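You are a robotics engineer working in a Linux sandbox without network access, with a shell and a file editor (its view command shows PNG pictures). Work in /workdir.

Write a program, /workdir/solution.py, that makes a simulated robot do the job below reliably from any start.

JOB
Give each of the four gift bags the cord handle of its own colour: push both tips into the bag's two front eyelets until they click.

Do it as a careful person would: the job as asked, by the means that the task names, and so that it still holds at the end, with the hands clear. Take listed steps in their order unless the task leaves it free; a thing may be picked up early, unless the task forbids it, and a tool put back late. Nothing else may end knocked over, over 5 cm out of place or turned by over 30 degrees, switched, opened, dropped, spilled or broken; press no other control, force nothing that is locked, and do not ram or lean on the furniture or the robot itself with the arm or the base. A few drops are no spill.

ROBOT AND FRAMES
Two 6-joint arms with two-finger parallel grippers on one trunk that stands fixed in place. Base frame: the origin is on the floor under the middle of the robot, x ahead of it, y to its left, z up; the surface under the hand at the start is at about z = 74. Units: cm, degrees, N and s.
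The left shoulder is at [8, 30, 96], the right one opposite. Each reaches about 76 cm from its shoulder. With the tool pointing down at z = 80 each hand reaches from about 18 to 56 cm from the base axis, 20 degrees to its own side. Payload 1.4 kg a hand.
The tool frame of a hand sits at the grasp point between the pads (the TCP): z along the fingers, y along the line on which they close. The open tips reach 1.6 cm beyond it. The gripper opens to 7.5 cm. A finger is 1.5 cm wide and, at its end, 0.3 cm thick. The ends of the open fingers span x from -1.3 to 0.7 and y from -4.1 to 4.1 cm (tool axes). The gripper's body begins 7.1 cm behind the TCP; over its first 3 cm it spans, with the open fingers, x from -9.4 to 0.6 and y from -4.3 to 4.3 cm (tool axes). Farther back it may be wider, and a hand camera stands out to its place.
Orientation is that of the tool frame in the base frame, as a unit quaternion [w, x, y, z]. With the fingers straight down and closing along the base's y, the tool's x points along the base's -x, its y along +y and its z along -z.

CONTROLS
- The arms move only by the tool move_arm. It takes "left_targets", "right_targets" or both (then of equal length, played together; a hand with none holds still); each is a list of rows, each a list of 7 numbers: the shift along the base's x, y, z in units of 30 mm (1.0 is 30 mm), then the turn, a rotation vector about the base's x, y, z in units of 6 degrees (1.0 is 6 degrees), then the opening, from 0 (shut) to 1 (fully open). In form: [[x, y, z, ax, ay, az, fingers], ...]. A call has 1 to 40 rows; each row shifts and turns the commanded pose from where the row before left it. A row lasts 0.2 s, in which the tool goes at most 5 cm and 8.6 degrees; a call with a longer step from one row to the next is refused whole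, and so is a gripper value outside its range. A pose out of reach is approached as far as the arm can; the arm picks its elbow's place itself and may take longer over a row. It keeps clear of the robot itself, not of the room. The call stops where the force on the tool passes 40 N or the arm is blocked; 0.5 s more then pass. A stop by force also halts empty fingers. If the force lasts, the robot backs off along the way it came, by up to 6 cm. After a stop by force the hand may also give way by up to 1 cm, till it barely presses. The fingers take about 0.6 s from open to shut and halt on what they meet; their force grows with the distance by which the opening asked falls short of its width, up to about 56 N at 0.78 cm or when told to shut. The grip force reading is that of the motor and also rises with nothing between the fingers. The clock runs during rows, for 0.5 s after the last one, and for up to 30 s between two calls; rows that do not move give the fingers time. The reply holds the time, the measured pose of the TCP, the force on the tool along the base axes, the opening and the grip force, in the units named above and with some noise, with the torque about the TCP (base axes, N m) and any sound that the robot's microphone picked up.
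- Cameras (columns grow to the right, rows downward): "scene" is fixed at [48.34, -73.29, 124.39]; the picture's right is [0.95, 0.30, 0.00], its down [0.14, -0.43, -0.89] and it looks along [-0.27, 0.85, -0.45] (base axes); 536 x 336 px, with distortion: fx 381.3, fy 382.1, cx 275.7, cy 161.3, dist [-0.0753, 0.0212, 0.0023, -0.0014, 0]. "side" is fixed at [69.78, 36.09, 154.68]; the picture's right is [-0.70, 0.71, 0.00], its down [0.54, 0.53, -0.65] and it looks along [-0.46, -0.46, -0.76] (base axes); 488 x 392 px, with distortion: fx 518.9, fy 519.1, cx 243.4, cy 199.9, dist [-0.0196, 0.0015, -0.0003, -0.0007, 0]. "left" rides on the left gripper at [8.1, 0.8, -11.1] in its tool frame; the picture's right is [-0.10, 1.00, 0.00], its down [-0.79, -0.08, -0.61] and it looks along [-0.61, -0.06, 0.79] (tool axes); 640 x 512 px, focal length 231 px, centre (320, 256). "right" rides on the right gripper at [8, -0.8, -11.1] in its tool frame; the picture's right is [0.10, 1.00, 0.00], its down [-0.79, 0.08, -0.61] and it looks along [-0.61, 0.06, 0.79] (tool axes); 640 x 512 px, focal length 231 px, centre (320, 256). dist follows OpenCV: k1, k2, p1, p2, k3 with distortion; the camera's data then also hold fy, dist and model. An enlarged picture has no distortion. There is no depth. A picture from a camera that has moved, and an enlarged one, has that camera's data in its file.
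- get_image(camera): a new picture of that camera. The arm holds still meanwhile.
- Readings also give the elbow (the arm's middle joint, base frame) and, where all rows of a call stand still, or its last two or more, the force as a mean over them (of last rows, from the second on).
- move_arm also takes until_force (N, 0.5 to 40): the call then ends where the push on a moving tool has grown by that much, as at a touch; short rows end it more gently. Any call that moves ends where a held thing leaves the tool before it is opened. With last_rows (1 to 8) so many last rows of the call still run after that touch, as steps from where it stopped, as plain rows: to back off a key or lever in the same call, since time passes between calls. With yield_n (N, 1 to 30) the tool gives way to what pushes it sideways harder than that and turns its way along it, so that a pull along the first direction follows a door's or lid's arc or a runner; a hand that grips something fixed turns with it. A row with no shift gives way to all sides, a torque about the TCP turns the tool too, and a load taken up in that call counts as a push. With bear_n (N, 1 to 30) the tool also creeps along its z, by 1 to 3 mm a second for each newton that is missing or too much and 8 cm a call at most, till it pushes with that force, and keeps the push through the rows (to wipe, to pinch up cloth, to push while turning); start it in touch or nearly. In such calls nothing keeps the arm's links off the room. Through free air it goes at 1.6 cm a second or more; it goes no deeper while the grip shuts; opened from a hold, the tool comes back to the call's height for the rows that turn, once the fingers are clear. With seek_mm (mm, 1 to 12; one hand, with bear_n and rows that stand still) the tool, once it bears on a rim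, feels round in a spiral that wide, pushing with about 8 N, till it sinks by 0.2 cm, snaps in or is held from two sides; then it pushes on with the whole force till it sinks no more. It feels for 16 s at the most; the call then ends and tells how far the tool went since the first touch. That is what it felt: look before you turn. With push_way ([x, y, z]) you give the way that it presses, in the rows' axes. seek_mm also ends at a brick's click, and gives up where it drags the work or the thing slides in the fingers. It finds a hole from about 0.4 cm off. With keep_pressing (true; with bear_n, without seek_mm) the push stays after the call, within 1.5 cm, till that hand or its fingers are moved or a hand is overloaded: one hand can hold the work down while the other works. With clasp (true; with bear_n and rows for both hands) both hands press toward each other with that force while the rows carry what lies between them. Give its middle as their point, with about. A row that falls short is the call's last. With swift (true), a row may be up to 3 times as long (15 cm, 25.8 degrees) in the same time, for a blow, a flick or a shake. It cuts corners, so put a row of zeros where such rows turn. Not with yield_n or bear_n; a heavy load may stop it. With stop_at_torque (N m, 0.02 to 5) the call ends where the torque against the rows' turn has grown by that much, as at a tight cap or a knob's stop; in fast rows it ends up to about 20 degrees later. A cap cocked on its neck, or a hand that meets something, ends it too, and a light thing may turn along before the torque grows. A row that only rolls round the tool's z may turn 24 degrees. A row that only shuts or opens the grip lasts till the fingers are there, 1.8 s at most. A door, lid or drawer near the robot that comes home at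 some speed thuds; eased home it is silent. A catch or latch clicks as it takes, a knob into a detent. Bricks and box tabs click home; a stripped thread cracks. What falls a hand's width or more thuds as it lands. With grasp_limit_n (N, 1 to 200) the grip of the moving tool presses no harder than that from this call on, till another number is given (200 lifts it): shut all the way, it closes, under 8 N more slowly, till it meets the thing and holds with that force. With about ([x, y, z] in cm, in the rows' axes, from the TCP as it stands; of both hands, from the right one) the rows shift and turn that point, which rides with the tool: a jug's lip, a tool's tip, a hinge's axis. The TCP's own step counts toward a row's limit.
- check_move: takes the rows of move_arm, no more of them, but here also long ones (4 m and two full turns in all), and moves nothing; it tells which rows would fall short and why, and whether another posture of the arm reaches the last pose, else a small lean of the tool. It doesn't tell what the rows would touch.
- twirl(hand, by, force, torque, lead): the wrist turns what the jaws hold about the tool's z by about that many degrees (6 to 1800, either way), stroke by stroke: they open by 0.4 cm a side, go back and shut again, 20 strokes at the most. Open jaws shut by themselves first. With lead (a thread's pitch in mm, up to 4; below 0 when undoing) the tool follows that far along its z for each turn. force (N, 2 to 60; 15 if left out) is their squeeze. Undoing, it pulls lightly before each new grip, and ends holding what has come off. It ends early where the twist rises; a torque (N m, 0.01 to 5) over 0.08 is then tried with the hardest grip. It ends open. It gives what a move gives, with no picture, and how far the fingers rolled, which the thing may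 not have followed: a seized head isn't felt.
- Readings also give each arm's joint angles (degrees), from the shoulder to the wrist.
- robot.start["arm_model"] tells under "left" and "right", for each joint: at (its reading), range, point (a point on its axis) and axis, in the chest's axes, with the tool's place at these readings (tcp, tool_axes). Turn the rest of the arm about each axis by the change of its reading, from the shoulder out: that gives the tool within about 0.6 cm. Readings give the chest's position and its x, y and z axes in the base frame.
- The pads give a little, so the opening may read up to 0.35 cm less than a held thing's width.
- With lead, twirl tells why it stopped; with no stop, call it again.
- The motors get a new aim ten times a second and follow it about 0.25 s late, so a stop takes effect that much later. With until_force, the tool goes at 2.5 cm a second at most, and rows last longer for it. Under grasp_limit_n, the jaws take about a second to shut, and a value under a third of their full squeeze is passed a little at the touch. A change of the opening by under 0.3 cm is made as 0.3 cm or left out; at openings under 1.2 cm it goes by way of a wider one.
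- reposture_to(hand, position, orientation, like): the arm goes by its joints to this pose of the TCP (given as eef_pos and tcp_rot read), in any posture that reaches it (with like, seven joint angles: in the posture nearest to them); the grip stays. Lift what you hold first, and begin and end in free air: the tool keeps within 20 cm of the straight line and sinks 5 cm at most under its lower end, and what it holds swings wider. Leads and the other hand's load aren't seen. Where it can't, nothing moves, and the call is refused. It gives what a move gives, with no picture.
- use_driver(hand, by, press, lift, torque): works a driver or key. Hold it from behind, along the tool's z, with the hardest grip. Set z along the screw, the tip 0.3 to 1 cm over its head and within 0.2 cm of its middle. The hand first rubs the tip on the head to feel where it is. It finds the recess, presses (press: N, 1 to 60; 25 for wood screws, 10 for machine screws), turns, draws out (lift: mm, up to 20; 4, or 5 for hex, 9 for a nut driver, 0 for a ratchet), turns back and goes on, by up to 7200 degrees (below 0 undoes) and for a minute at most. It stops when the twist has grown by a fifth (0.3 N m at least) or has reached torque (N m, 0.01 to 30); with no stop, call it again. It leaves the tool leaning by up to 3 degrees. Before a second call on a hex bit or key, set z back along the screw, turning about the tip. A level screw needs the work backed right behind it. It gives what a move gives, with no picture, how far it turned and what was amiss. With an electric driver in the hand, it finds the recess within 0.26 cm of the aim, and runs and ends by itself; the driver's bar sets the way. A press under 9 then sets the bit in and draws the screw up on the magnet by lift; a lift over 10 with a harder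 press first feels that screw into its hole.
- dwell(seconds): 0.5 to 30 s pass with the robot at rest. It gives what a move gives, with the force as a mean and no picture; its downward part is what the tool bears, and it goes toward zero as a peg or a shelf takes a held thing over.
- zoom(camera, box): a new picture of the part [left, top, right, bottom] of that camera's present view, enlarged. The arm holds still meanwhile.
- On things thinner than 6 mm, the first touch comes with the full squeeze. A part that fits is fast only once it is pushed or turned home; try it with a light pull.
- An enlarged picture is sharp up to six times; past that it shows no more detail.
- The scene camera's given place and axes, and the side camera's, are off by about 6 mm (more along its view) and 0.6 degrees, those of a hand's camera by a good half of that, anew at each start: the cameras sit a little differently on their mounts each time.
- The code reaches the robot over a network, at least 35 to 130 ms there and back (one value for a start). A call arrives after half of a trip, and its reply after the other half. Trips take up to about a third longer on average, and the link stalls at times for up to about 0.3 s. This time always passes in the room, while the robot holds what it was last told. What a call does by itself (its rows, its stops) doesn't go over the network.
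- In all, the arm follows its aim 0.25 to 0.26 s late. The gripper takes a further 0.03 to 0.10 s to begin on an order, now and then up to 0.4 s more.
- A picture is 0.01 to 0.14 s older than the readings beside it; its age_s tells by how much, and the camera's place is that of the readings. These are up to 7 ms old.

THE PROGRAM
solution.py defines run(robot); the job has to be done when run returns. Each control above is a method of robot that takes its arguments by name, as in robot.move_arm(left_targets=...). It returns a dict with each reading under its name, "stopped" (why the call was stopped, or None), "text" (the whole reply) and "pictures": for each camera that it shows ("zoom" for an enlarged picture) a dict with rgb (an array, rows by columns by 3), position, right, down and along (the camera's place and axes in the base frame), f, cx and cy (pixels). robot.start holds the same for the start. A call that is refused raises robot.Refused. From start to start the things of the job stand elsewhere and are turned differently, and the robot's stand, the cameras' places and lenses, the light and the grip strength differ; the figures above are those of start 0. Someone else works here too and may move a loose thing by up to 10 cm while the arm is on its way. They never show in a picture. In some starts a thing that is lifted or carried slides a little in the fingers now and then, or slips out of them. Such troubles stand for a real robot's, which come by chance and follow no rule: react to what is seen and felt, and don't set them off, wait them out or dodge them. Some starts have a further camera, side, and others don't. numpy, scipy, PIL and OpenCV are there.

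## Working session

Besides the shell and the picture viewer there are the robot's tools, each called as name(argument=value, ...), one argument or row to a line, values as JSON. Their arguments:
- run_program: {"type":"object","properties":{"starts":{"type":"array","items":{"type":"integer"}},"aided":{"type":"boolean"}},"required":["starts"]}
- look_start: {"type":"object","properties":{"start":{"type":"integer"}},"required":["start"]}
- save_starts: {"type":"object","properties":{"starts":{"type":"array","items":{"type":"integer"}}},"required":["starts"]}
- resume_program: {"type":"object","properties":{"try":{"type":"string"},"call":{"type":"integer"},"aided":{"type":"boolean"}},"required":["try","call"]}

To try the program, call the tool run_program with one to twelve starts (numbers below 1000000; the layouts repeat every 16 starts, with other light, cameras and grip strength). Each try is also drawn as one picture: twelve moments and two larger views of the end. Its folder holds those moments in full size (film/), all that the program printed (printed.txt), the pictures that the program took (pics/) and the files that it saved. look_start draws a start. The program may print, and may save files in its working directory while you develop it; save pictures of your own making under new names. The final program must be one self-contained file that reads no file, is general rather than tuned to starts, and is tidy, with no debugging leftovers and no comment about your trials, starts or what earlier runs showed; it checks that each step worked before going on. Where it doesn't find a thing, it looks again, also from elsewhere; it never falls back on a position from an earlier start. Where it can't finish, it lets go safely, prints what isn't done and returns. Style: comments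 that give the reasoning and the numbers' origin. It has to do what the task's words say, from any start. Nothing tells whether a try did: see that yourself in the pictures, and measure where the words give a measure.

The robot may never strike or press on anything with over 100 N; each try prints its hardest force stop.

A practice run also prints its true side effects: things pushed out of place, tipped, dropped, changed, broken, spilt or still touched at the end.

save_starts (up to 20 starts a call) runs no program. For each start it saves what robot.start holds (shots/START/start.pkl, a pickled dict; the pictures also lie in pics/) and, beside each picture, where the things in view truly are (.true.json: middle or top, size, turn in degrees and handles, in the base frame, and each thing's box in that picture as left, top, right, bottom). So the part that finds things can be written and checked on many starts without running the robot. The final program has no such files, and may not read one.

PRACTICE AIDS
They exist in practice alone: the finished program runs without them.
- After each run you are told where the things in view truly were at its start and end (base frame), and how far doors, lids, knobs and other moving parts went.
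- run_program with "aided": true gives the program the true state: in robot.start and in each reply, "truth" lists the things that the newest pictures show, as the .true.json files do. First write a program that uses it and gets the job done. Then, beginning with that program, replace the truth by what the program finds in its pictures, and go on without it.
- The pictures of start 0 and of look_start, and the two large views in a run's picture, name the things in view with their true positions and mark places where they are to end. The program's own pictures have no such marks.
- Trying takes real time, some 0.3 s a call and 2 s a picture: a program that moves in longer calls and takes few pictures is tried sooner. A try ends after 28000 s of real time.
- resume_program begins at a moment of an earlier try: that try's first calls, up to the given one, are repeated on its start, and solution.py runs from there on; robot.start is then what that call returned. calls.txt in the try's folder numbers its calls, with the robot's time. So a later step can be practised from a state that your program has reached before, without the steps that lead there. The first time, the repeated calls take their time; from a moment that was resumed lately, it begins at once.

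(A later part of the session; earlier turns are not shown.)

```bash
cd /workdir; ls runs | tail -8; grep -E "DROP|shift|drag|cord|pinched|trouble|Trouble" runs/024_start21/notes.txt | cut -c1-220 | head -80
```

```text
022_start17
022_start22
022_start27
022_start36
023_start18
023_start27
024_start21
024_start27
159 snap DROP red [-3.32 21.43 12.37] | [-0.7 16.4 11.3] 0 90 | [-6.  22.7  0.6] 198 90
161 snap trouble the left hand doesn't hold the red tip | [-0.7 16.4 11.3] 0 90 | [-6.  22.7  0.6] 198 90
258 snap DROP green [ -7.31 -16.22  15.71] | [ -0.7 -21.4  11.3] 0 90 | [ -4.9 -15.9   0.6] 182 90
260 snap trouble the right hand doesn't hold the green tip | [ -0.7 -21.4  11.3] 0 90 | [ -4.9 -15.8   0.6] 182 90
283 snap DROP green [ -5.47 -16.46  12.56] | [ -0.7 -21.4  11.3] 0 90 | [ -4.2 -15.9   0.6] 175 90
285 snap trouble the right hand doesn't hold the green tip | [ -0.7 -21.4  11.3] 0 90 | [ -4.2 -15.8   0.6] 175 90
346 shift red right 0.81 [-5.32 22.87] -161.64 [-8.   22.39] -90.0
353 snap trouble the right arm didn't get through its move | [-0.8 16.5 11.2] -5 95 | [-6.  22.7  0.6] 198 90
359 shift red right 0.8 [-5.43 22.91] -161.7 [-8.   22.39] -90.0
371 snap trouble the right hand doesn't hold the red tip | [-0.8 16.5 11.2] -2 93 | [-5.6 21.   0.6] 200 90
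386 cord 775 241 [-5.99 17.4   0.76]
386 drag red [-5.99 17.4   0.76] [-0.71 -0.22  0.67] [-12.    16.89   2.5 ] 0.0 0.03 -165.0
396 snap pinched 1.04 | [-0.8 16.5 11.2] -4 93 | [-5.3 17.9  0.6] 184 89
405 shift red right 0.73 [-10.66  17.47] -166.6 [-10.    17.73] -90.0
440 snap DROP red [-7.4  21.21 15.94] | [-0.8 16.5 11.2] -2 92 | [-5.8 21.8  0.6] 220 90
442 snap trouble the left hand doesn't hold the red tip | [-0.8 16.5 11.3] -2 92 | [-5.8 21.8  0.6] 220 90
```

```bash
cd /workdir; sed -n 420,800p dev/sol.py
```

```text
            step = np.maximum(0, norm(inner - wall, axis=-1) - norm(outer - wall, axis=-1)) / (1 + norm(outer - wall, axis=-1)) ** 2
        return (step / (step + 0.3)).mean(1)

    def ring(poses):
        return (edge(poses, 0, top, False) + edge(poses, 0, np.r_[flank, -flank], True)) / 2

    def rim(poses):
        return edge(poses, 1.95, top, True)

    back = held @ shift(-0.75)
    ray = place(inv(back), view.pose[:3, 3])
    for span in (1, 0.15, 0.15):
        slides = np.tile(np.eye(4), (41 * 121, 1, 1))
        far, high = np.mgrid[-1:1:41j, -0.6:0.6:121j].reshape(2, -1)
        slides[:, :3, 3] = np.outer(far * span ** 0.5, ray / norm(ray)) + np.outer(high * span, [0, 0, 1])
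        for score, moves in ((ring, slides), (ring, [shift(y=y) for y in np.linspace(-0.1, 0.1, 21)]),
                             (rim, [turn("y", a) for a in np.linspace(-20, 20, 161) * span]),
                             (rim, [turn("z", a) for a in np.linspace(-4, 4, 33)])):
            back = (back @ moves)[score(back @ moves).argmax()]
    NOTE('held', between(np.eye(4), inv(held) @ back @ shift(0.75)), float(ring(back[None])[0]), float(rim(back[None])[0]))
    return back @ shift(0.75) if ring(back[None]) > 0.55 and rim(back[None]) > 0.45 else None


def find_fingers(view):
    """Pixels of the two open fingertips in an enlarged picture with a pale background."""
    grey = view.rgb.mean(2).astype(np.uint8)
    _, parts = cv2.connectedComponents(cv2.threshold(grey, 0, 1, cv2.THRESH_BINARY_INV + cv2.THRESH_OTSU)[1])
    ends = []
    for half in np.array_split(np.arange(parts.shape[1]), 2):
        finger = np.bincount(parts[-1, half], weights=parts[-1, half] > 0).argmax()  # it enters from below
        rows, cols = np.nonzero(parts == finger)
        ends.append([cols[rows < rows.min() + 8].mean(), rows.min() - 0.5])
    return np.array(ends)


# ------------------------------------------------------------------ arms

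class Trouble(Exception):
    """A step did not work; the hand lets go safely and the job looks again."""


# The corners of the open fingertips that the hand camera sees (tool frame).
FINGER_CORNER = np.array([0.53, 0, 1.61])
FINGERTIPS = FINGER_CORNER + [[0, -3.92, 0], [0, 3.92, 0]]
# Outline of the half-open gripper from the task text, and the camera on its stalk.
HAND = np.array([[x, side * y, z] for side in (-1, 1) for x, y, z in np.r_[
    np.linspace((-0.5, 1.5, 1.6), (-9.4, 4.3, -7.1), 8), [(-9.4, 4.3, -10.1), (0.6, 4.3, -7.1), (10, 2.5, -10)]]])
# The robot keeps a hand's camera before or above these faces of its body (base frame, found with check_move).
BODY_FRONT, BODY_TOP = 19.0, 86.0


def pose_reading(reply, hand):
    w, x, y, z = reply[hand + "_tcp_rot"]
    return make_pose(reply[hand + "_eef_pos"], Rotation.from_quat([x, y, z, w]).as_matrix().T)


class Arm:
    """One arm, moved in the rack frame with its soft, sticky joints allowed for."""
    # Measured with small steps and pushes, shoulder to wrist: the degrees that a joint
    # stays behind its aim, those that it hangs to one side, and its stiffness in N m/rad.
    FRICTION = np.array([0.4, 1.05, 0.85, 1.05, 0.65, 0.85])
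    SAG = np.array([-0.2, 0.2, 0.15, 0.05, -0.25, -0.15])
    STIFFNESS = np.array([80, 80, 80, 10, 10, 10])
    SHOULDER, WRIST = [1], [3, 4]  # the joints that lift the arm, and that pitch and swing the hand

    def __init__(self, robot, rack, hand):
        self.robot, self.rack, self.hand = robot, rack, hand
        self.side = 1 if hand == "left" else -1
        self.slot = slice(7, 13) if hand == "left" else slice(13, 19)
        self.chain = Chain(robot.start, hand)
        picture = robot.start["pictures"][hand]
        camera = make_pose(picture["position"], [picture["right"], picture["down"], picture["along"]])
        self.mount = inv(pose_reading(robot.start, hand)) @ camera
        self.focal = picture["f"]
        self.size = np.array(np.shape(picture["rgb"])[1::-1])
        self.friction, self.sag = self.FRICTION.copy(), self.SAG.copy()
        self.own, self.opening, self.located, self.parked, self.clicked = np.zeros(6), 1.0, False, False, False
        self.held = None  # the pose of a tip in the tool frame
        self.read(robot.start)
        self.aim = self.q

    def read(self, reply):
        angles = np.array(reply[self.hand + "_joint angles"])[self.chain.used]
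        self.q = self.chain.solve(pose_reading(reply, self.hand), angles)[0]  # finer than the angles read
        self.width = reply[self.hand + "_gripper_width"]
        self.force = np.array(reply[self.hand + "_wrist_force"])

    def call(self, control, **arguments):
        """Use a control of the robot, listening for a click meanwhile."""
        try:
            reply = getattr(self.robot, control)(**arguments)
        except self.robot.Refused as refusal:
            raise Trouble(f"{control} was refused: {refusal}") from refusal
        self.clicked |= any(sound in reply["text"].partition("heard")[2] for sound in ("snap", "click"))
        return reply

    def offsets(self):
        return self.rack.state[self.slot] + self.own

    def pose(self):
        return inv(self.rack.frame()) @ self.chain.pose(self.q + self.offsets())

    def solve(self, goal):
        """Joint readings at which the tool is truly at goal, and how far that falls short."""
        q, miss = self.chain.solve(self.rack.frame() @ goal, self.chain.zero)
        return q - self.offsets(), miss

    def strain(self, goals):
        """0 for poses in easy reach, over 1 too near a joint's end, a straight elbow or the robot's body."""
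        q, miss = self.solve(goals)
        room = np.minimum(q - self.chain.low - [0, 0, 15, 0, 0, 0], self.chain.high - q).min(-1)
        camera = (self.chain.pose(q) @ self.mount)[..., :3, 3]
        clear = np.maximum(camera[..., 0] - BODY_FRONT, camera[..., 2] - BODY_TOP)
        return miss / 2 + np.maximum(0, 15 - room) / 10 + np.maximum(0, 2.5 - clear) / 1.5

    def play(self, rows):
        for first in range(0, len(rows), 40):
            reply = self.call("move_arm", **{self.hand + "_targets": [
                [*map(float, row), self.opening] for row in rows[first:first + 40]]})
            self.read(reply)
            if reply["stopped"] or rows.any() and "out of reach" in reply["text"]:
                self.aim = self.q  # the robot goes on from where it stopped
                raise Trouble(f"the {self.hand} arm didn't get through its move")

    def drive(self, aim, step):
        """Ease the command to these joint angles: the TCP in a line, its turn as the joints give it."""
        def path(shares):
            poses = self.chain.pose(self.aim + np.outer(shares, aim - self.aim))
            poses[:, :3, 3] = poses[0, :3, 3] + np.outer(shares, poses[-1, :3, 3] - poses[0, :3, 3])
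            return between(poses[:-1], poses[1:])

        tenths = path(np.linspace(0, 1, 11))
        rows = 10 * max(norm(tenths[:, :3], axis=1).max() / step, norm(tenths[:, 3:], axis=1).max() / 8)
        steps = path((1 - np.cos(np.linspace(0, np.pi, int(rows * np.pi / 2) + 3))) / 2)
        self.parked = False
        self.play(np.r_[steps / [3, 3, 3, 6, 6, 6], np.zeros((1, 6))])
        self.aim = aim

    def point_rates(self, q, point):
        """How far (cm, rack frame) a degree of each joint shifts a point given in the tool frame."""
        jac, lever = self.chain.jacobian(q), self.chain.pose(q)[:3, :3] @ point
        return self.rack.frame()[:3, :3].T @ (jac[:3] + np.cross(np.radians(jac[3:].T), lever).T)

    def move(self, goal, step=4.0, push=None):
        """Go to a pose. push = (N along the rack's x, point in the tool frame) aims as far beyond as that needs."""
        q, miss = self.solve(goal)
        if miss > 1:
            raise Trouble(f"the {self.hand} arm can't reach")
        way = np.clip((q - self.q) / 0.12, -1, 1)
        aim = q + way * self.friction - self.sag
        if push:
            torque = push[0] * np.degrees(self.point_rates(q, push[1])[0]) / 100
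            aim += np.degrees(torque / self.STIFFNESS)
        near = norm(between(self.pose(), goal)[:3]) < 8  # on a longer way a joint may turn round
        self.drive(aim, step)
        short = q - self.q
        NOTE('move', self.hand, goal[:3, 3], between(self.pose(), goal), short, way, self.force)
        if push is None and near and goal[2, 3] > 2:
            # In free air what is left over tells how this joint's friction and sag differ.
            short = np.clip(short, -1.5, 1.5)
            self.friction = np.clip(self.friction + 0.25 * short * way, 0.1, 2)
            self.sag -= 0.35 * short * np.abs(way)

    def nudge(self, point, step, joints):
        """Shift a point of the tool frame by step = (y, z) or (z,) with as many joints; the others stay stuck."""
        aim = self.aim.copy()
        change = np.linalg.solve(self.point_rates(self.q, point)[-len(step):, joints], step)
        rest = (self.q - self.sag)[joints]
        lag = np.maximum(self.friction[joints], np.sign(change) * (aim[joints] - rest))
        aim[joints] = np.where(np.abs(change) > 0.15, rest + change + np.sign(change) * lag, aim[joints])
        self.drive(aim, 0.3)

    def land(self, goal):
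        """Come down until the fingertips rest on the table.

        The last 0.6 cm are left to the shoulder: all joints together would scrape and press.
        """
        q, tcp = self.solve(goal)[0], np.zeros(3)
        q[self.SHOULDER] += 0.6 / self.point_rates(q, tcp)[2, self.SHOULDER]
        above = inv(self.rack.frame()) @ self.chain.pose(q + self.offsets())
        self.move(shift(z=1) @ above, 2)
        for _ in range(3):
            self.move(above, 0.5)
            if norm(between(self.pose(), above)[:2]) < 0.22:
                break
        for _ in range(2):
            drop = between(self.pose(), goal)[2:3]
            if drop < -0.2:
                self.nudge(tcp, drop, self.SHOULDER)
        NOTE('land', between(self.pose(), goal), self.force)

    def relax(self):
        """Stop pressing: aim the joints at where they are."""
        self.drive(self.q - self.sag, 2)

    def grip(self, opening):
        self.opening = opening
        self.play(np.zeros((2, 6)))

    def park(self):
        if not self.parked:
            self.opening = 1.0
            self.move(inv(self.rack.frame()) @ shift(27, 38 * self.side, 101) @ pointing(0))
            self.parked = True

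    def look(self):
        """A picture with its pose; view.located tells whether the bags' print confirmed that."""
        view = View(self.call("get_image", camera=self.hand)["pictures"][self.hand], self.pose() @ self.mount)
        view.located = self.rack.locate(self, view, 1.5 if self.located else 4.5)
        self.located |= view.located
        NOTE('view', 'look', view)
        return view

    def zoom(self, point, half):
        """An enlarged picture of half cm around a point of the tool frame; its pose is in that frame."""
        local = place(inv(self.mount), point)
        size = np.array([1, 0.8]) * max(108, 2 * half * self.focal / local[2])  # 108 px give six times
        corner = np.clip(self.size / 2 + self.focal * local[:2] / local[2] - size / 2, 0, self.size - size)
        box = [int(value) for value in np.r_[corner, corner + size]]
        return View(self.call("zoom", camera=self.hand, box=box)["pictures"]["zoom"], self.mount)

    def close_up(self, point, half):
        """The same for a point of the rack frame, with its pose in that frame."""
        view = self.zoom(place(inv(self.pose()), point), half)
        view.pose = self.pose() @ self.mount
        return view

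    def measure_mount(self):
        """Find how the camera sits on the hand from the open fingertips, seen against the wall."""
        for y, yaw, tilt in ((20, 0, 50), (10, -15, 55), (25, -10, 62)):
            self.move(inv(self.rack.frame()) @ shift(37, y * self.side, 100) @ turn("z", yaw * self.side) @ pointing(tilt))
            view = self.zoom([0, 0, 0], 5.6)
            ends = find_fingers(view)

            def misses(offset):
                view.pose = shift(*offset) @ self.mount
                return (view.project(FINGERTIPS) - ends).ravel()

            fit = least_squares(misses, np.zeros(3))
            NOTE('mount', fit.x, fit.fun)
            if norm(fit.x) < 1.6 and np.abs(fit.fun).max() < 4:  # it is some millimetres off, not more
                self.mount = shift(*fit.x) @ self.mount
                return


# ------------------------------------------------------------------ the job

# Where along a tip the fingertips' lowest corner may lie: farther back they hold
# only its cone, farther forward they meet the bag before it is home.
GRIP_RANGE = -0.85, 0.33


def holding(tilt, backward=False):
    """The tool's pose in the frame of a tip that it grips across the barrel.

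    The fingertips' lowest corner is then just on the table, so the pads cover as
    much of the barrel as they can, and it lies in the middle of GRIP_RANGE.
    """
    lean = pointing(tilt)
    corner = [np.mean(GRIP_RANGE) - 0.1, 0, -BARREL_RADIUS - 0.08]  # the hand meets the table 0.1 cm early
    return turn("z", 180 * backward) @ shift(*(corner - place(lean, FINGER_CORNER))) @ lean


class Job:
    CORD = 21.0          # between the barrels
    HANG = 24.5          # from the held barrel down to the pin of the hanging one
    READY = 0.33         # opening that leaves 0.6 cm on each side of a barrel
    TILTS = (40, 35, 45)  # keep the gripper's body off the bag and the camera off the table
    SHOWN = shift(-3.8, 0, 4.2) @ turn("y", -24)  # from there the camera sees the tip over the bags
    AROUND = np.array([(-10, -7), (0, -17), (10, -7)])  # (y, x) of three looks that give depth
    GRID = np.stack(np.broadcast_arrays(*np.meshgrid(np.arange(-30, RAIL_FRONT - 0.3, 0.1), np.arange(-48, 48, 0.1)),
                                        BARREL_RADIUS), -1)

    def __init__(self, robot):
        self.rack = Rack()
        self.arms = [Arm(robot, self.rack, hand) for hand in ("left", "right")]
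        self.tips = {colour: [] for colour in COLOURS}  # those lying on the table
        self.cover = {colour: np.zeros(self.GRID.shape[:2], bool) for colour in COLOURS}
        self.done = {colour: [] for colour in COLOURS}  # sides whose tip has clicked in
        self.setbacks = dict.fromkeys(COLOURS, 0)

    def use(self, arm):
        for other in self.arms:
            if other is not arm:
                other.park()
        return arm

    # ---- looking

    def find_rack(self):
        for arm in self.arms:
            self.use(arm).measure_mount()
            for count, (y, yaw) in enumerate(((12, 0), (2, 0), (24, 0), (0, -20), (30, 20))):
                if count >= 2 and arm.located and len(self.rack.known) == len(COLOURS):
                    break
                arm.move(inv(self.rack.frame()) @ shift(36, y * arm.side, 94) @ turn("z", yaw * arm.side) @ pointing(30))
                arm.look()
            if arm.located and len(self.rack.known) == len(COLOURS):
                self.scan(13 * arm.side)

    def scan(self, y, x=-13):
        """Look down on the table around y and renew what is known of that part."""
        goal = shift(x, y, 17.5) @ pointing(10)
        arm = min(self.arms, key=lambda arm: arm.strain(goal) + 0.3 * arm.parked)
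        self.use(arm).opening = 1.0
        arm.move(goal)
        view = arm.look()

        def in_view(points, margin):
            """Inside the picture, above the fingers in it, and seen steeply enough."""
            u, v = np.moveaxis(view.project(points), -1, 0)
            ray = points - view.pose[:3, 3]
            fingers = view.project(place(arm.pose(), FINGERTIPS))[:, 1].min()
            return ((u > margin) & (u < arm.size[0] - margin) & (v > margin) & (v < fingers)
                    & (norm(ray[..., :2], axis=-1) < -1.15 * ray[..., 2]))

        inside = in_view(self.GRID, 12)
        for colour in COLOURS:
            own, found = view.sample(tints(view, colour)[0], self.GRID) * inside, []
            for lump in find_lumps(own):
                if len(found) + len(self.done[colour]) < 2 and all(norm(t[:3, 3] - self.GRID[lump]) > 1.3 for t in found):
                    tip = find_tip(arm.close_up(self.GRID[lump], 4), colour, self.GRID[lump])
                    if tip is not None and all(norm(t[:3, 3] - tip[:3, 3]) > 1 for t in found):
                        found.append(tip)
            kept = [tip for tip in self.tips[colour] if not in_view(tip[:3, 3], 20)
                    and all(norm(tip[:3, 3] - new[:3, 3]) > 1.5 for new in found)]
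            self.tips[colour] = (found + kept)[:2 - len(self.done[colour])]
            self.cover[colour][inside] = own[inside] > 0.5
        NOTE('scan', y, view.located, {c: [np.r_[t[:2, 3], heading(t)] for t in self.tips[c]] for c in COLOURS})
        return view

    def search(self, colour):
        """Look for the handle from more and more places until a tip of it is in view."""
        places = [(y, x) for x in (-13, -19) for y in (0, -14, 14, -28, 28)]
        if self.done[colour]:
            places = self.AROUND + [self.rack.bag_y(colour), 0]
        for y, x in places:
            if not self.tips[colour]:
                self.scan(y, x)

    def find_cord(self, colour):
        """The lowest stretch of a cord that is clear of the rail, from three views: its middle and direction."""
        if not self.done[colour] and not self.cover[colour].any():
            raise Trouble(f"the {colour} handle is nowhere to be seen")
        y = self.rack.bag_y(colour) if self.done[colour] else np.median(self.GRID[self.cover[colour]][:, 1])
        points = np.mgrid[-18:-4.5:0.2, y - 14:y + 14:0.2, 0.25:8:0.2].T.reshape(39, -1, 3)
        views = [self.scan(y + aside, x) for aside, x in self.AROUND]
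        points = points[np.min([view.sample(tints(view, colour)[0], points) for view in views], 0) > 0.5]
        near = norm(points[:, None] - points, axis=-1) < 1.3
        solid = np.flatnonzero(near.sum(1) > 20)  # a third of the cells that so much cord fills
        if not solid.size:
            raise Trouble(f"the {colour} cord is nowhere to be seen")
        stretch = points[near[solid[np.argmin(points[solid] @ [0.3, 0, 1])]]]
        NOTE('cord', len(points), len(stretch), stretch.mean(0))
        return stretch.mean(0), np.linalg.svd(stretch - stretch.mean(0), full_matrices=False)[2][0]

    # ---- planning

    def crowding(self, points, colours):
        """Share of the points (last but one axis) that cords or tips of these colours lie on."""
        cover = np.any([self.cover[colour] for colour in colours], 0)
        cell = np.round((points - self.GRID[0, 0]) / 0.1).astype(int)
        return cover[cell[..., 1].clip(0, len(cover) - 1), cell[..., 0].clip(0, cover.shape[1] - 1)].mean(-1)

    def nearness(self, hands):
        """0 where the hand keeps 1 cm from rail, bags and fitted tips; 1 where it would touch."""
        x, y, z = np.moveaxis(HAND @ np.swapaxes(hands[..., :3, :3], -1, -2) + hands[..., None, :3, 3], -1, 0)
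        gaps = [np.maximum(RAIL_FRONT - x, z - RAIL_TOP), np.maximum(-x, z - BAG_TOP)]
        for colour in COLOURS:
            for side in self.done[colour]:
                _, eye_y, eye_z = self.rack.eyelet(colour, side)
                gaps.append(np.maximum(-2.5 - x, np.hypot(y - eye_y, z - eye_z) - 1.2))
        return np.maximum(0, 1 - np.min(gaps, 0).min(-1))

    def cost(self, arm, hands):
        return arm.strain(hands) + self.nearness(hands)

    def free_sides(self, colour):
        return [side for side in (0, 1) if side not in self.done[colour]]

    def fitters(self, colour):
```

```bash
cd /workdir; sed -n 800,1150p dev/sol.py
```

```text
    def fitters(self, colour):
        """(arm, cost) for each arm that reaches this bag's free eyelets."""
        hands = np.array([self.tip_at(colour, side, 0) @ pose @ holding(40)
                          for side in self.free_sides(colour)
                          for pose in (shift(1) @ turn("x", 4), shift(1) @ turn("x", -4), self.SHOWN)])
        costs = [(arm, arm.strain(hands).max()) for arm in self.arms]
        return [(arm, cost) for arm, cost in costs if cost < 0.6] or [min(costs, key=lambda c: c[1])]

    def grasps(self, arm, colour, grips):
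        """(cost, tip, grip) for each of these grips that the arm can take on a lying tip; earlier grips are better."""
        jaws = np.array([[x, side * y, 0] for x in np.linspace(-1.4, 1.2, 14) for y in np.linspace(0.7, 1.7, 6)
                         for side in (-1, 1)])
        options = []
        for tip in self.tips[colour]:
            # Another handle's cord that is caught in the fingers would be carried along.
            caught = min(3, 40 * self.crowding(place(tip, jaws), set(COLOURS) - {colour}))
            caught += 2 * self.crowding(place(tip, jaws[np.abs(jaws[:, 1]) > 1]), [colour])
            hands = tip @ np.array(grips)
            costs = np.maximum(self.cost(arm, hands), self.cost(arm, shift(z=4) @ hands))
            options += [(costs[i] + caught + 0.1 * i, tip, grips[i]) for i in np.flatnonzero(costs < 1)]
        return options

    def best_grasp(self, colour):
        """(cost, arm, tip, grip): the easiest way to take a tip so that it can go straight in, or None."""
        options = [(cost + reach + 0.1 * arm.parked, arm, tip, grip) for arm, reach in self.fitters(colour)
                   for cost, tip, grip in self.grasps(arm, colour, [holding(tilt) for tilt in self.TILTS])]
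        return min(options, key=lambda option: option[0], default=None)

    def clutter(self, tips, colour):
        """How much of the other handles lies around these places for a tip."""
        around = [[x, y, 0] for x in np.linspace(-4, 3, 29) for y in np.linspace(-2.2, 2.2, 19)]
        return 8 * self.crowding(np.array([place(tip, around) for tip in tips]), set(COLOURS) - {colour})

    def crossings(self, colour):
        """How often other cords lie over this one: they cut its tint into pieces."""
        own = self.cover[colour]
        others = np.any([self.cover[other] for other in COLOURS if other != colour], 0)
        _, pieces, stats, _ = cv2.connectedComponentsWithStats(np.uint8(own))
        _, groups = cv2.connectedComponents(own | cv2.dilate(np.uint8(others), np.ones((7, 7))))
        large = own & (stats[pieces, cv2.CC_STAT_AREA] > 40)  # a centimetre of cord
        return len(np.unique(pieces[large])) - len(np.unique(groups[large]))

    def best_landing(self, arm, colour):
        """(cost, pose, first eyelet): a free place for the second tip while the first goes in."""
        places = [(x, way * y, int(way < 0)) for x in (-8.5, -10, -11.5) for y in (0, 2, 3, 4, 5, 6, 7) for way in (-1, 1)]
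        tips = np.array([lying(x, self.rack.bag_y(colour) + y, 0) for x, y, _ in places])
        costs = self.cost(arm, tips @ holding(40)) + arm.strain(shift(5, 0, self.HANG + 3) @ tips @ holding(40))
        costs += [abs(x + 10) / 10 + abs(abs(y) - 4) / 15 for x, y, _ in places]
        costs += self.clutter(tips, colour)
        return costs.min(), tips[costs.argmin()], places[costs.argmin()][2]

    def best_place(self, arm, colour, grip, start):
        """(cost, pose): where this arm can put a tip down so that it is then easy to take for fitting."""
        tied = self.done[colour] or arm.held is not None and abs(start[1, 3] - self.rack.bag_y(colour)) < 9
        middle, span = (self.rack.bag_y(colour), 7) if tied else (start[1, 3], 18)
        tips = np.array([lying(x, middle + y, yaw) for x in (-8, -10, -12) for y in np.linspace(-span, span, 13)
                         for yaw in (-90, -45, -20, 0, 20, 45, 90)])
        later = np.min([self.cost(fitter, tips @ holding(40)) + reach for fitter, reach in self.fitters(colour)], 0)
        now = np.maximum(self.cost(arm, tips @ grip), self.cost(arm, shift(z=4) @ tips @ grip))
        costs = now + 20 * (now > 1) + np.minimum(2 * later, 4 + later / 10) + self.clutter(tips, colour)
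        for other in self.tips[colour]:
            if other is not start:
                costs += np.maximum(0, 5 - norm(tips[:, :2, 3] - other[:2, 3], axis=1))
        costs += norm(tips[:, :2, 3] - start[:2, 3], axis=1) / 25 + [abs(heading(tip)) / 150 for tip in tips]
        return costs.min(), tips[costs.argmin()]

    def best_shift(self, colour):
        """(cost, arm, tip, grip, place) for moving a tip that can't be fitted from where it lies."""
        grips = [holding(tilt, backward) for tilt in (40, 25, 10, -5) for backward in (False, True)]
        options = []
        for arm in self.arms:
            for cost, tip, grip in sorted(self.grasps(arm, colour, grips), key=lambda option: option[0])[:4]:
                more, spot = self.best_place(arm, colour, grip, tip)
                options.append((cost + more, arm, tip, grip, spot))
        return min((option for option in options if option[0] < 20), key=lambda option: option[0], default=None)

    # ---- handling

    def pick(self, arm, colour, tip, grip):
        """Take a lying tip; arm.held is then its pose in the tool frame."""
        self.use(arm).opening = self.READY
        arm.move(shift(z=4) @ tip @ grip)
        arm.look()
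        view = arm.close_up(tip[:3, 3], 4.5)
        # The distance is better known from above, so only the bearing is corrected here.
        across = np.cross([0, 1, 0], place(inv(tip), view.pose[:3, 3]))

        def seen(x):
            return tip @ shift(*(x[0] * across / norm(across))) @ shift(y=x[1]) @ turn("z", x[2])

        x, wrong = fit_barrel(view, *tints(view, colour), seen, [0, 0, 0], [0.3, 0.5, 5])
        NOTE('hover', x, wrong)
        self.tips[colour] = [other for other in self.tips[colour] if other is not tip]
        if wrong > 0.3 or norm(x[:2]) > 0.9:
            raise Trouble(f"the {colour} tip no longer lies where it was seen")
        goal = seen(x) @ grip
        arm.land(goal)
        arm.held = inv(grip)  # the fingers centre and straighten the barrel as they shut
        arm.held[[0, 2], 3] = (inv(arm.pose()) @ goal @ inv(grip))[[0, 2], 3]
        # On the hard table a jolt may set off the force stop, though the grip is good.
        with suppress(Trouble):
            arm.grip(0)
        with suppress(Trouble):
            arm.nudge(np.zeros(3), [0.6], arm.SHOULDER)
        NOTE('shut', arm.width)
        self.check_grip(arm, colour)
        self.carry(arm, colour, shift(-0.5, 0, 4) @ arm.pose() @ arm.held)

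    def check_grip(self, arm, colour):
        if not 0.8 < arm.width < 1.25:  # the pads give, so the 1.2 cm barrel reads about 1.05
            raise Trouble(f"the {arm.hand} hand doesn't hold the {colour} tip")

    def carry(self, arm, colour, pose, step=2.0):
        arm.move(pose @ inv(arm.held), step)
        self.check_grip(arm, colour)

    def put_down(self, arm, colour, spot, grip):
        """Lay the held tip on the table, with the hand as it is for that grip."""
        arm.move(shift(z=4) @ spot @ grip, 2)
        arm.move(shift(z=0.3) @ spot @ grip, 1)
        arm.grip(self.READY)
        arm.held = None
        arm.move(shift(z=5) @ spot @ grip, 2)

    def drag_out(self, colour):
        """Pull a handle into the open by its cord, as no tip of it can be taken where it lies."""
        point, way = self.find_cord(colour)
        pinch = shift(*point[:2], max(BARREL_RADIUS, point[2] - 0.6))
        end = np.array([-12, point[1], 2.5])
        for side in self.done[colour]:  # swing it out around the fitted tip without pulling on that
            anchor = self.tip_at(colour, side, 0)[:3, 3]
            end[1] = (end[1] + anchor[1]) / 2
            end = anchor + (end - anchor) * min(1, (norm(point - anchor) + 2) / norm(end - anchor))
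        hands = np.array([pinch @ turn("z", yaw) @ holding(tilt) for yaw in range(-75, 76, 15) for tilt in (40, 25)])
        slant = np.abs(hands[:, :3, 1] @ way)  # the cord has to pass between the fingers
        pulled = shift(*(end - point)) @ hands
        costs = np.array([np.maximum(self.cost(arm, hands), self.cost(arm, pulled)) for arm in self.arms])
        arm, best = np.unravel_index(np.argmin(costs + 5 * (costs >= 1) + 2 * slant), costs.shape)
        NOTE('drag', colour, point, way, end, costs[arm, best], slant[best], heading(hands[best]))
        if costs[arm, best] >= 1:
            raise Trouble(f"the {colour} cord is out of reach")
        arm = self.use(self.arms[arm])
        arm.opening = 0.45
        arm.move(shift(-3, 0, 6) @ hands[best])
        arm.look()
        arm.land(hands[best])
        with suppress(Trouble):
            arm.grip(0)
        NOTE('snap', 'pinched', arm.width)
        arm.move(shift(z=1) @ hands[best], 1)
        arm.move(pulled[best], 1)
        arm.grip(0.45)
        arm.move(shift(-3, 0, 6) @ pulled[best], 2)
        self.tips[colour] = []
        self.scan(end[1])
        NOTE('snap', 'released')

    def lay_other(self, arm, colour, landing):
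        """Lift the handle until its other tip hangs, and lay that down with its pin toward the bags."""
        x, y = landing[:2, 3]
        above = x + PIN_END + 3  # the cord leaves the held tip backward and hangs 3 cm behind it
        # Straight up drags the cord least; a stretched arm has to turn and start on its way.
        start = arm.pose()[1, 3]
        ways = [(share, yaw) for share in (0, 0.15, 0.3, 0.5, 1) for yaw in (0, -20, 20, -40, 40)]
        tops = np.array([shift(-7, start + share * (y - start), self.HANG + 3) @ turn("z", yaw) for share, yaw in ways])
        costs = 3 * arm.strain(tops @ inv(arm.held)) + [share + abs(yaw) / 200 for share, yaw in ways]
        self.tips[colour], self.cover[colour][:] = [], False
        self.carry(arm, colour, tops[costs.argmin()], 3)
        self.carry(arm, colour, shift(above, y, self.HANG + 3))
        NOTE('snap', 'hang')
        self.carry(arm, colour, shift(above, y, self.HANG), 1)
        self.carry(arm, colour, shift(above - 6, y, self.HANG - 6), 1)
        self.tips[colour] = [landing]
        NOTE('snap', 'laid')

    def tip_at(self, colour, side, depth):
        """The pose of a tip whose pin is that deep in an eyelet."""
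        return shift(*self.rack.eyelet(colour, side)) @ shift(depth - PIN_END)

    def inspect(self, arm, colour, side):
        """Measure how the tip sits in the fingers. Before its own bag it wouldn't stand out, so it looks up at the wall."""
        self.carry(arm, colour, self.tip_at(colour, side, 0) @ self.SHOWN)
        view = arm.zoom(arm.held[:3, 3], 3.4)
        NOTE('inhand', view, arm.held, colour, arm)
        held = measure_held(view, arm.held)
        if (held is None or not 28 < np.degrees(np.arcsin(held[2, 0])) < 55
                or not GRIP_RANGE[0] < place(inv(held), FINGER_CORNER)[0] < GRIP_RANGE[1]):
            raise Trouble(f"the {colour} tip doesn't sit well in the fingers")
        arm.held = held

    def insert(self, arm, colour, side, aside):
        """One go at the eyelet, aimed aside = (y, z) of its middle; True if the tip clicked in."""
        pin = place(arm.held, [PIN_END, 0, 0])

        def off():
            return place(arm.pose(), pin) - self.rack.eyelet(colour, side) - [0, *aside]

        def press(depth, force, roll=0):
            goals = [shift(0, *aside) @ self.tip_at(colour, side, depth) @ turn("x", angle) @ inv(arm.held)
                     for angle in (roll, 0)]
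            arm.move(goals[int(arm.strain(goals[0]) > 1)], 2, (force, pin))  # a stretched arm rolls one way only
            NOTE('snap', 'push', force, off(), arm.clicked)

        for gap in (1.1, 0.4):
            self.carry(arm, colour, shift(0, *aside) @ self.tip_at(colour, side, -gap))
        arm.look()
        NOTE('servo', off())
        NOTE('snap', 'standoff')
        arm.clicked = False
        press(0.2, 0)
        # The hole takes the pin's point from about 0.12 cm off. Every joint starts with
        # a jerk of about 0.3 degrees: 0.2 cm from the shoulder, under 0.1 cm from the wrist.
        for _ in range(3):
            NOTE('snap', 'contact', off())
            if norm(off()[1:]) > 0.08:
                arm.nudge(pin, -off()[1:], arm.WRIST)
        if norm(off()[1:]) < 0.2:
            with suppress(Trouble):  # a stop ends the push, and the click tells how it went
                press(0.5, 4)
                press(0.8, 10)
                arm.look()  # under load the readings run ahead of the hand
                NOTE('snap', 'seen', off(), arm.clicked)
                if off()[0] > 0.22 or arm.clicked:
                    # The barb sticks half way in; rolling the tip to and fro eases it through.
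                    force = 10
                    for count in range(20):
                        if not arm.clicked:
                            force = min(20, 12 + count // 2 * 2)
                            press(1, force, 8 * (-1) ** count)
                    press(1, force)
            arm.relax()
            NOTE('snap', 'relaxed', off(), arm.clicked)
        if not arm.clicked:
            press(-0.6, 0)
        return arm.clicked

    def fit_tip(self, arm, colour, side):
        """Push the held tip into this eyelet and let go of it."""
        for count, aside in enumerate([(0, 0)] * 4 + [(0, 0.12), (0, -0.12), (0.12, 0), (-0.12, 0)]):
            if count % 2 == 0:
                self.inspect(arm, colour, side)
                self.carry(arm, colour, self.tip_at(colour, side, -2))
                arm.look()
            if self.insert(arm, colour, side, aside):
                self.done[colour].append(side)
                arm.held = None
                arm.grip(self.READY)
                arm.move(shift(-4, 0, 4) @ arm.pose(), 2)
                NOTE('snap', 'released')
                return
            self.carry(arm, colour, self.tip_at(colour, side, -2))
        raise Trouble(f"the {colour} tip didn't click")

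    def advance(self, colour):
        """Fit one tip of this handle, or move one to where it can be fitted from."""
        self.search(colour)
        grasp = self.best_grasp(colour)
        if grasp is None:
            plan = self.best_shift(colour)
            self.setbacks[colour] += 0.5
            if plan is None:
                self.drag_out(colour)
                return
            cost, arm, tip, grip, spot = plan
            NOTE('shift', colour, arm.hand, cost, tip[:2, 3], heading(tip), spot[:2, 3], heading(spot))
            self.pick(arm, colour, tip, grip)
            self.put_down(arm, colour, spot, grip)
            self.scan(spot[1, 3])
            return
        cost, arm, tip, grip = grasp
        NOTE('grasp', colour, arm.hand, cost, tip[:2, 3], heading(tip))
        if self.done[colour]:
            self.pick(arm, colour, tip, grip)
            self.fit_tip(arm, colour, self.free_sides(colour)[0])
            self.cover[colour][:] = False
        else:
            cost, landing, side = self.best_landing(arm, colour)
            NOTE('landing', cost, landing[:2, 3], side)
            self.pick(arm, colour, tip, grip)
            self.lay_other(arm, colour, landing)
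            self.fit_tip(arm, colour, side)
            self.scan(landing[1, 3])

    def let_go(self, colour):
        """After a failed step: lay down what is still held, lift the hand and look at the table anew."""
        for arm in self.arms:
            if not arm.parked:
                pose, holds, arm.held = arm.pose(), arm.held is not None and arm.width > 0.2, None
                back = shift(min(0, -7 - pose[0, 3]), 0, max(0, 6 - pose[2, 3])) @ pose
                if holds and pose[2, 3] > 3:
                    arm.move(back, 2)
                    self.put_down(arm, colour, self.best_place(arm, colour, holding(40), pose)[1], holding(40))
                else:
                    arm.grip(self.READY)
                    arm.move(back, 2)
                self.tips[colour] = []
                self.scan(np.clip(arm.pose()[1, 3], -28, 28))

    def review(self, colour):
        """Look at a bag's eyelets; one whose hole shows has no tip in it, whatever was heard."""
        goal = shift(-11, self.rack.bag_y(colour), 15) @ pointing(35)
        arm = min(self.arms, key=lambda arm: arm.strain(goal) + 0.3 * arm.parked)
        self.use(arm).opening = 1.0
        arm.move(goal)
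        if arm.look().located:
            view = arm.close_up([0, self.rack.bag_y(colour), EYE_HEIGHT], 4.5)
            covered = [view.sample(tint(view.rgb, colour), face_grid(eyelet[1:], 0.2, 0.05)).mean()
                       for eyelet in (self.rack.eyelet(colour, side) for side in (0, 1))]
            NOTE('review', colour, self.done[colour], np.array(covered))
            self.done[colour] = [side for side in self.done[colour] if covered[side] > 0.8]

    def urgency(self, colour):
        """Lower goes first: a handle that is half fitted, then one that lies on top and is easy to take."""
        grasp = self.best_grasp(colour)
        cost = grasp[0] if grasp else 1.5 if self.tips[colour] else 4
        if grasp and not self.done[colour]:
            cost += self.best_landing(grasp[1], colour)[0]
        NOTE('urgency', colour, cost, self.crossings(colour))
        return cost + self.crossings(colour) - 2 * len(self.done[colour]) + self.setbacks[colour]

    def work(self):
        self.find_rack()
        upset, unseen = None, set()
        for _ in range(60):
            todo = [colour for colour in COLOURS if len(self.done[colour]) < 2 and self.setbacks[colour] < 6]
            try:
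                if upset:
                    self.let_go(upset)
                    upset = None
                elif todo:
                    colour = min(todo, key=self.urgency)
                    unseen.add(colour)
                    self.advance(colour)
                elif unseen:
                    colour = min(unseen, key=lambda colour: self.rack.bag_y(colour) * (-1 if self.arms[1].parked else 1))
                    self.review(colour)
                    unseen.remove(colour)
                else:
                    break
            except Trouble as trouble:
                print(f"{trouble}; looking again")
                NOTE('snap', 'trouble', trouble)
                self.setbacks[colour] += 1
                upset = colour


def run(robot):
    job = Job(robot)
    job.work()
    for arm in job.arms:
        arm.park()
```

```bash
cd /workdir; awk '$1>=335' runs/024_start21/notes.txt | grep -v marks | cut -c1-200 | head -90
```

```text
335 snap contact [ 0.15  0.01 -0.03] | [ -0.7 -21.4  11.3] 0 90 | [ -1.6 -16.4  11.3] 180 90
335 snap contact [ 0.15  0.01 -0.03] | [ -0.7 -21.4  11.3] 0 90 | [ -1.6 -16.4  11.3] 180 90
336 move right [ -2.41 -16.4   12.36] [ 0.1   0.05 -0.02  0.07  0.23  0.19] [-0.07  0.3  -0.45  0.32 -0.26 -0.12] [-0.6   1.   -1.    0.39  0.8  -1.  ] [-8.  -0.3  0.9]
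336 snap push 4 [ 0.41 -0.06  0.03] False | [ -0.7 -21.4  11.3] 0 90 | [ -1.5 -16.4  11.3] 180 90
337 move right [ -2.11 -16.4   12.36] [ 0.04  0.01 -0.08  0.    0.23  0.04] [-0.04  0.27 -0.25  0.19 -0.1  -0.02] [-1.  1. -1.  1. -1. -1.] [-14.1   1.2  -0.7]
337 snap push 10 [ 0.77 -0.02  0.09] False | [ -0.7 -21.4  11.3] 0 90 | [ -1.3 -16.4  11.3] 181 89
338 snap seen [ 0.51 -0.03 -0.02] False | [ -0.7 -21.4  11.3] 0 90 | [ -1.3 -16.4  11.3] 181 89
339 move right [ -1.91 -16.54  12.34] [ 0.22 -0.   -0.16  0.1  -1.09  0.01] [-0.02  0.16  0.87 -2.12  0.09 -0.11] [-1. -1.  1. -1. -1.  1.] [-9.6  1.5  2.2]
339 snap push 12 [0.76 0.   0.1 ] False | [ -0.7 -21.4  11.3] 0 90 | [ -1.1 -16.4  11.3] 181 88
340 move right [ -1.91 -16.25  12.35] [ 0.24 -0.02 -0.01 -0.24  0.22  0.1 ] [-0.13  0.56 -0.8   0.45 -0.01 -0.28] [ 1.  1. -1.  1.  1. -1.] [-17.6  -2.2   0.8]
340 snap push 12 [0.77 0.02 0.02] False | [ -0.7 -21.4  11.3] 0 90 | [ -1.  -16.4  11.3] 180 90
341 >> ['heard: snap'] None
341 move right [ -1.91 -16.54  12.34] [-0.21  0.   -0.14  0.12 -0.03  0.35] [-0.05 -0.23  0.71 -0.54 -0.35 -0.24] [-1. -1.  1. -1. -1.  1.] [-9.7  2.  -0.5]
341 snap push 14 [ 1.21 -0.02  0.14] True | [ -0.7 -21.4  11.3] 0 90 | [ -0.7 -16.4  11.3] 180 89
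342 move right [ -1.91 -16.4   12.36] [-0.13 -0.03 -0.03 -0.69  1.2   0.27] [ 0.1   0.36 -1.12  2.04  0.14 -0.34] [ 1.  1. -1.  1.  1. -1.] [-16.2  -1.8  -1.9]
342 snap push 14 [1.15 0.03 0.09] True | [ -0.7 -21.4  11.3] 0 90 | [ -0.7 -16.4  11.3] 180 91
343 snap relaxed [ 0.84 -0.02 -0.09] True | [ -0.7 -21.4  11.3] 0 90 | [ -0.7 -16.4  11.3] 180 91
345 move right [ -6.08 -16.43  16.24] [-0.24 -0.03 -0.29 -0.24  0.75  0.18] [ 0.04  0.23  0.09  0.45 -0.1  -0.11] [ 1. -1.  1.  1.  1.  1.] [3.7 0.2 0.2]
346 snap released | [ -0.7 -21.4  11.3] 0 90 | [ -0.7 -16.4  11.3] 180 91
346 urgency red 1.5 0
346 shift red right 0.81 [-5.32 22.87] -161.64 [-8.   22.39] -90.0
347 move right [-6.26 22.55  5.49] [-0.2   5.05 -1.72 10.48  0.68  4.62] [  0.88   3.02  -0.6  -11.18  -7.16  -0.44] [ 1.  1. -1.  1.  1.  1.] [ -8.9 -17.    9.1]
349 hover [ 0.07 -0.12  0.78] 0.09
350 move right [-6.22 22.82  3.04] [-1.03  5.69 -3.57 11.8   2.34  5.96] [  1.29   4.44   0.52 -13.75  -9.48  -0.07] [ 1.  1.  1. -1. -1. -1.] [ -9.2 -12.6  17. ]
351 move right [-6.22 22.82  2.04] [-1.13  5.56 -4.25 12.39  4.4   6.48] [  0.68   4.98   0.24 -13.46 -11.79   0.01] [ 1.    1.    1.   -1.   -1.   -0.56] [-11.6 -17.7  20. ]
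352 >> ['stopped in row 6 (right hand): the arm was blocked; the commanded pose is now the measured one'] stopped in row 6 (right hand): the arm was blocked; the commanded pose is now the measured one
353 snap trouble the right arm didn't get through its move | [-0.8 16.5 11.2] -5 95 | [-6.  22.7  0.6] 198 90
355 move right [-7.   16.36  6.81] [ 1.15 -1.82  1.27 -2.52 -0.23 -2.  ] [-1.59 -1.01 -0.99  3.93  1.48 -0.25] [ 1. -1.  1. -1.  1.  1.] [ 1.3  6.  -0.5]
356 move right [-20.4  -33.6   27.08] [ 1.05 -1.84  0.74 -4.46 -0.74  1.05] [-0.46  1.68 -3.58 -0.01  4.1  -1.45] [-1. -1.  1.  1. -1. -1.] [-0.4  1.3 -2.2]
357 move left [-13.    18.18  17.5 ] [ 0.86 -0.49  0.96 -1.23 -1.52 -0.28] [-0.11 -0.15 -2.08  0.28 -0.45 -0.33] [ 1.  1.  1. -1.  1.  1.] [-2.9  2.2 -0.7]
359 cand red [ -5.43  22.91 198.3 ] 0.08 1.0
359 scan 18.18 True r:(-5.4 22.9 -162) y: g: b:
359 urgency red 1.5 0
359 shift red right 0.8 [-5.43 22.91] -161.7 [-8.   22.39] -90.0
360 move left [-21.67  42.39  27.08] [ 0.07  0.01 -0.36 -0.46  0.82 -0.11] [-0.07  0.87  0.12 -0.07 -0.17 -0.17] [-1. -1. -1.  1. -1. -1.] [-0.7 -0.9 -1.3]
361 move right [-6.37 22.6   5.49] [ 0.27 -1.43  0.9  -3.3  -0.85 -0.29] [-0.29 -1.68  0.77  2.7   2.03 -1.48] [ 1.  1. -1. -1.  1.  1.] [-2.3 -5.1  0.4]
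363 hover [ 0.03 -0.07 -0.72] 0.16
364 move right [-6.3  22.85  3.07] [-0.02 -1.37  0.44 -3.42 -0.43 -0.79] [-0.04 -1.19  0.64  2.99  2.19 -0.63] [-1.  1.  1. -1.  1. -1.] [0.3 0.3 2.4]
365 move right [-6.3  22.85  2.07] [ 0.06 -0.92 -0.23 -2.37 -0.31 -0.64] [-0.06 -0.03  0.15  1.58  1.57 -0.39] [-0.31 -1.    1.    1.    1.   -1.  ] [ 2.3  4.4 -0.4]
366 move right [-6.3  22.85  2.07] [ 0.04 -0.72 -0.1  -1.78 -0.34 -0.56] [-0.02 -0.2   0.34  1.1   1.31 -0.24] [-0.52 -0.26  1.    1.    1.   -1.  ] [ 0.   1.8 -0.4]
367 move right [-6.3  22.85  2.07] [ 0.25 -0.07  0.14 -0.12 -0.6  -0.59] [-0.04  0.06 -0.28  0.06  0.78  0.16] [-0.2 -1.   1.   1.   1.  -1. ] [ 2.6  3.6 -1.1]
368 land [ 0.29 -0.1  -0.14 -0.15 -0.33 -0.55] [-1.1 -0.7  4.2]
370 shut 0.0
371 snap trouble the right hand doesn't hold the red tip | [-0.8 16.5 11.2] -2 93 | [-5.6 21.   0.6] 200 90
373 move right [-7.   22.75  6.  ] [ 1.03 -0.28  1.75 -0.35 -2.62 -1.46] [-0.24 -1.23 -0.84  0.93  2.7  -0.26] [ 1. -1. -1.  1. -1.  1.] [ 1.5  0.6 -2. ]
374 move right [-20.42 -33.57  27.09] [ 2.47 -1.45  0.25 -2.22 -2.5   0.62] [-0.54  3.36 -4.28 -2.08  1.46 -1.12] [-1. -1.  1.  1. -1. -1.] [-2.1  1.  -2. ]
375 move left [-13.    23.03  17.5 ] [ 0.31 -0.2   0.63 -0.62 -0.49 -0.13] [-0.06 -0.18 -1.26  0.76 -0.44 -0.13] [ 1.  1.  1. -1.  1.  1.] [-0.5  0.8  0.2]
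377 cand red [ -5.63  17.88 240.77] 0.0 1.0
377 scan 23.03 True r:(-5.6 17.9 -119) y: g: b:
377 urgency red 1.5 0
378 move left [-7.    8.89 17.5 ] [-0.01  0.06 -0.29 -0.26  0.42 -0.24] [-0.22  0.14  0.45 -0.43 -0.51 -0.39] [ 1.  1. -1.  1.  1.  1.] [-4.6  2.7 -1.6]
380 cand red [ -5.52  17.82 240.73] 0.08 1.0
380 scan 8.89 True r:(-5.5 17.8 -119) y: g: b:
381 move left [-17.    18.89  17.5 ] [-0.15  0.02 -0.02 -0.14  0.53 -0.19] [-0.09  0.07 -0.01  0.32 -0.42 -0.22] [-1. -1.  1. -1. -1. -1.] [ 2.6 -1.7  1.1]
383 cand red [ -5.65  17.91 241.01] 0.03 1.0
383 scan 18.89 True r:(-5.7 17.9 -119) y: g: b:
384 move left [-7.   28.89 17.5 ] [ 0.01 -0.08 -0.09 -0.5   0.22 -0.08] [-0.12  0.21 -0.08  0.01 -0.55 -0.1 ] [-1.  1. -1.  1. -1. -1.] [-3.8  0.4 -1.2]
386 cand red [ -5.58  17.85 239.7 ] 0.0 1.0
386 scan 28.89 True r:(-5.6 17.8 -120) y: g: b:
386 cord 775 241 [-5.99 17.4   0.76]
386 drag red [-5.99 17.4   0.76] [-0.71 -0.22  0.67] [-12.    16.89   2.5 ] 0.0 0.03 -165.0
387 move left [-21.69  42.4   27.08] [ 0.72  0.19  0.44  0.37 -1.53 -0.34] [ 0.08  0.3  -1.59 -0.28 -0.12 -0.26] [-1. -1.  1.  1. -1. -1.] [ 0.5 -0.6 -0.6]
388 move right [-9.95 17.14  7.49] [-0.2  -0.82  0.07 -1.64  0.88  0.34] [-0.31 -0.7   0.42  1.84 -0.28 -0.66] [ 1.  1. -1. -1.  1.  1.] [-0.9 -3.6  0.9]
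390 move right [-6.82 17.33  3.1 ] [ 0.06 -0.72  0.28 -1.36 -0.65 -0.71] [-0.03 -0.83  0.85  0.68  1.45 -0.16] [-1.  1. -1. -1. -1. -1.] [-3.3 -4.1  1.9]
391 move right [-6.82 17.33  2.1 ] [-0.19 -0.65 -0.49 -1.24  0.7  -0.44] [-0.15  0.18  0.3   1.03  0.25  0.2 ] [-0.29  1.    1.   -1.    1.   -1.  ] [-1.1  0.9  2.5]
392 move right [-6.82 17.33  2.1 ] [ 0.13  0.45  0.49  0.8  -0.33  0.34] [ 0.07 -0.28 -0.4  -0.24 -0.29 -0.14] [-1.  1.  1.  1.  1.  1.] [-0.5  0.7  4. ]
393 move right [-6.82 17.33  2.1 ] [ 0.28 -0.4  -0.   -0.59 -0.45 -0.54] [-0.24 -0.07  0.2   0.05  0.75 -0.14] [ 0.62 -1.   -1.   -1.   -1.   -1.  ] [-1.1 -0.9 -1.9]
395 land [ 0.17 -0.64 -0.16 -0.97 -0.18 -0.61] [-3.8 -5.2  3. ]
396 snap pinched 1.04 | [-0.8 16.5 11.2] -4 93 | [-5.3 17.9  0.6] 184 89
397 move right [-6.95 17.14  2.49] [ 0.07  0.42  0.48  0.83 -0.37  0.26] [ 0.12 -0.36 -0.18 -0.37 -0.21 -0.04] [-1.  -1.   1.   1.   1.   0.4] [ 3.5  3.6 -1.6]
398 move right [-12.96  16.64   3.24] [-0.02 -0.23  0.02 -0.52  0.36 -0.17] [-0.12 -0.08 -0.19  0.95 -0.04  0.09] [ 1. -1.  1. -1.  1.  1.] [ 2.2  4.3 -0.8]
400 move right [-15.96  16.64   9.24] [-0.05 -0.02 -0.22 -0.42  0.49 -0.12] [-0.04  0.52 -0.65  0.83 -0.2   0.23] [ 1.   -1.   -0.94  1.    1.    1.  ] [-0.2  0.5 -2.7]
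401 move right [-20.45 -33.56  27.09] [ 2.74 -1.16 -0.07 -1.08 -2.72  0.42] [-0.52  3.78 -3.96 -2.72  0.3  -0.93] [-1. -1.  1.  1. -1. -1.] [-0.7  1.2 -0.3]
402 move left [-13.    16.89  17.5 ] [-0.29  0.07 -0.1  -0.16  0.77 -0.03] [-0.12 -0.03  0.28  0.33 -0.53 -0.07] [ 1.  1. -1. -1.  1.  1.] [-2.6  2.4 -0.9]
404 cand red [-10.66  17.47 193.4 ] 0.06 1.0
404 scan 16.89 True r:(-10.7 17.5 -167) y: g: b:
405 snap released | [-0.8 16.5 11.2] -3 92 | [-11.3  17.4   0.6] 194 90
405 urgency red 1.5 0
405 shift red right 0.73 [-10.66  17.47] -166.6 [-10.    17.73] -90.0
406 move left [-21.7   42.43  27.09] [ 0.04  0.01 -0.47 -0.64  0.83 -0.05] [-0.2   0.85  0.39 -0.25 -0.34 -0.25] [-1. -1. -1.  1. -1. -1.] [-0.7 -0.6 -1.4]
407 move right [-11.62  17.24   5.49] [ 0.05  0.03  0.11 -0.1   0.03  0.56] [-0.09 -0.11 -0.04 -0.06 -0.29 -0.66] [ 1.  1. -1. -1.  1.  1.] [-2.  -4.4  1.3]
409 hover [ 0.04 -0.04  0.59] 0.11
410 move right [-11.53  17.48   3.06] [ 0.11  0.18  0.35  0.46 -0.56 -0.26] [ 0.1  -0.31 -0.01 -0.25  0.41  0.2 ] [-0.3  1.   1.  -1.  -1.  -1. ] [-0.6 -0.6  0.8]
411 move right [-11.53  17.48   2.06] [ 0.02 -0.26 -0.18 -0.56  0.2  -0.08] [-0.13  0.13  0.01  0.39  0.06 -0.11] [ 0.87  1.    1.   -1.    1.    1.  ] [1.2 0.2 1.4]
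412 move right [-11.53  17.48   2.06] [-0.04  0.33  0.16  0.42 -0.31  0.11] [ 0.24  0.02 -0.25 -0.25  0.13  0.09] [-1.    1.    0.11  1.    0.46 -0.88] [-1.7 -0.5  0.7]
413 move right [-11.53  17.48   2.06] [-0.1  -0.32 -0.21 -0.76  0.39  0.11] [-0.08  0.06  0.11  0.59 -0.07 -0.21] [ 1.    0.2  -1.   -1.    1.    0.76] [-0.4 -1.8  0. ]
415 land [-0.13 -0.44 -0.22 -0.94  0.55 -0.  ] [-2.7 -4.2  3. ]
417 shut 1.06
418 move right [-11.87  17.74   5.97] [ 0.04  0.22  0.16  0.29 -0.07 -0.15] [ 0.08  0.11 -0.55  0.27  0.05  0.26] [ 1. -1. -1.  1.  1.  1.] [ 0.8 -0.9 -2.2]
419 move right [-10.    16.74   5.49] [-0.45 -0.92 -0.35  2.36 -1.03 -0.15] [-0.57 -3.2   8.1  -7.37 -0.9   0.05] [-1.  1. -1. -1. -1. -1.] [-1.4 -0.6  1.5]
```

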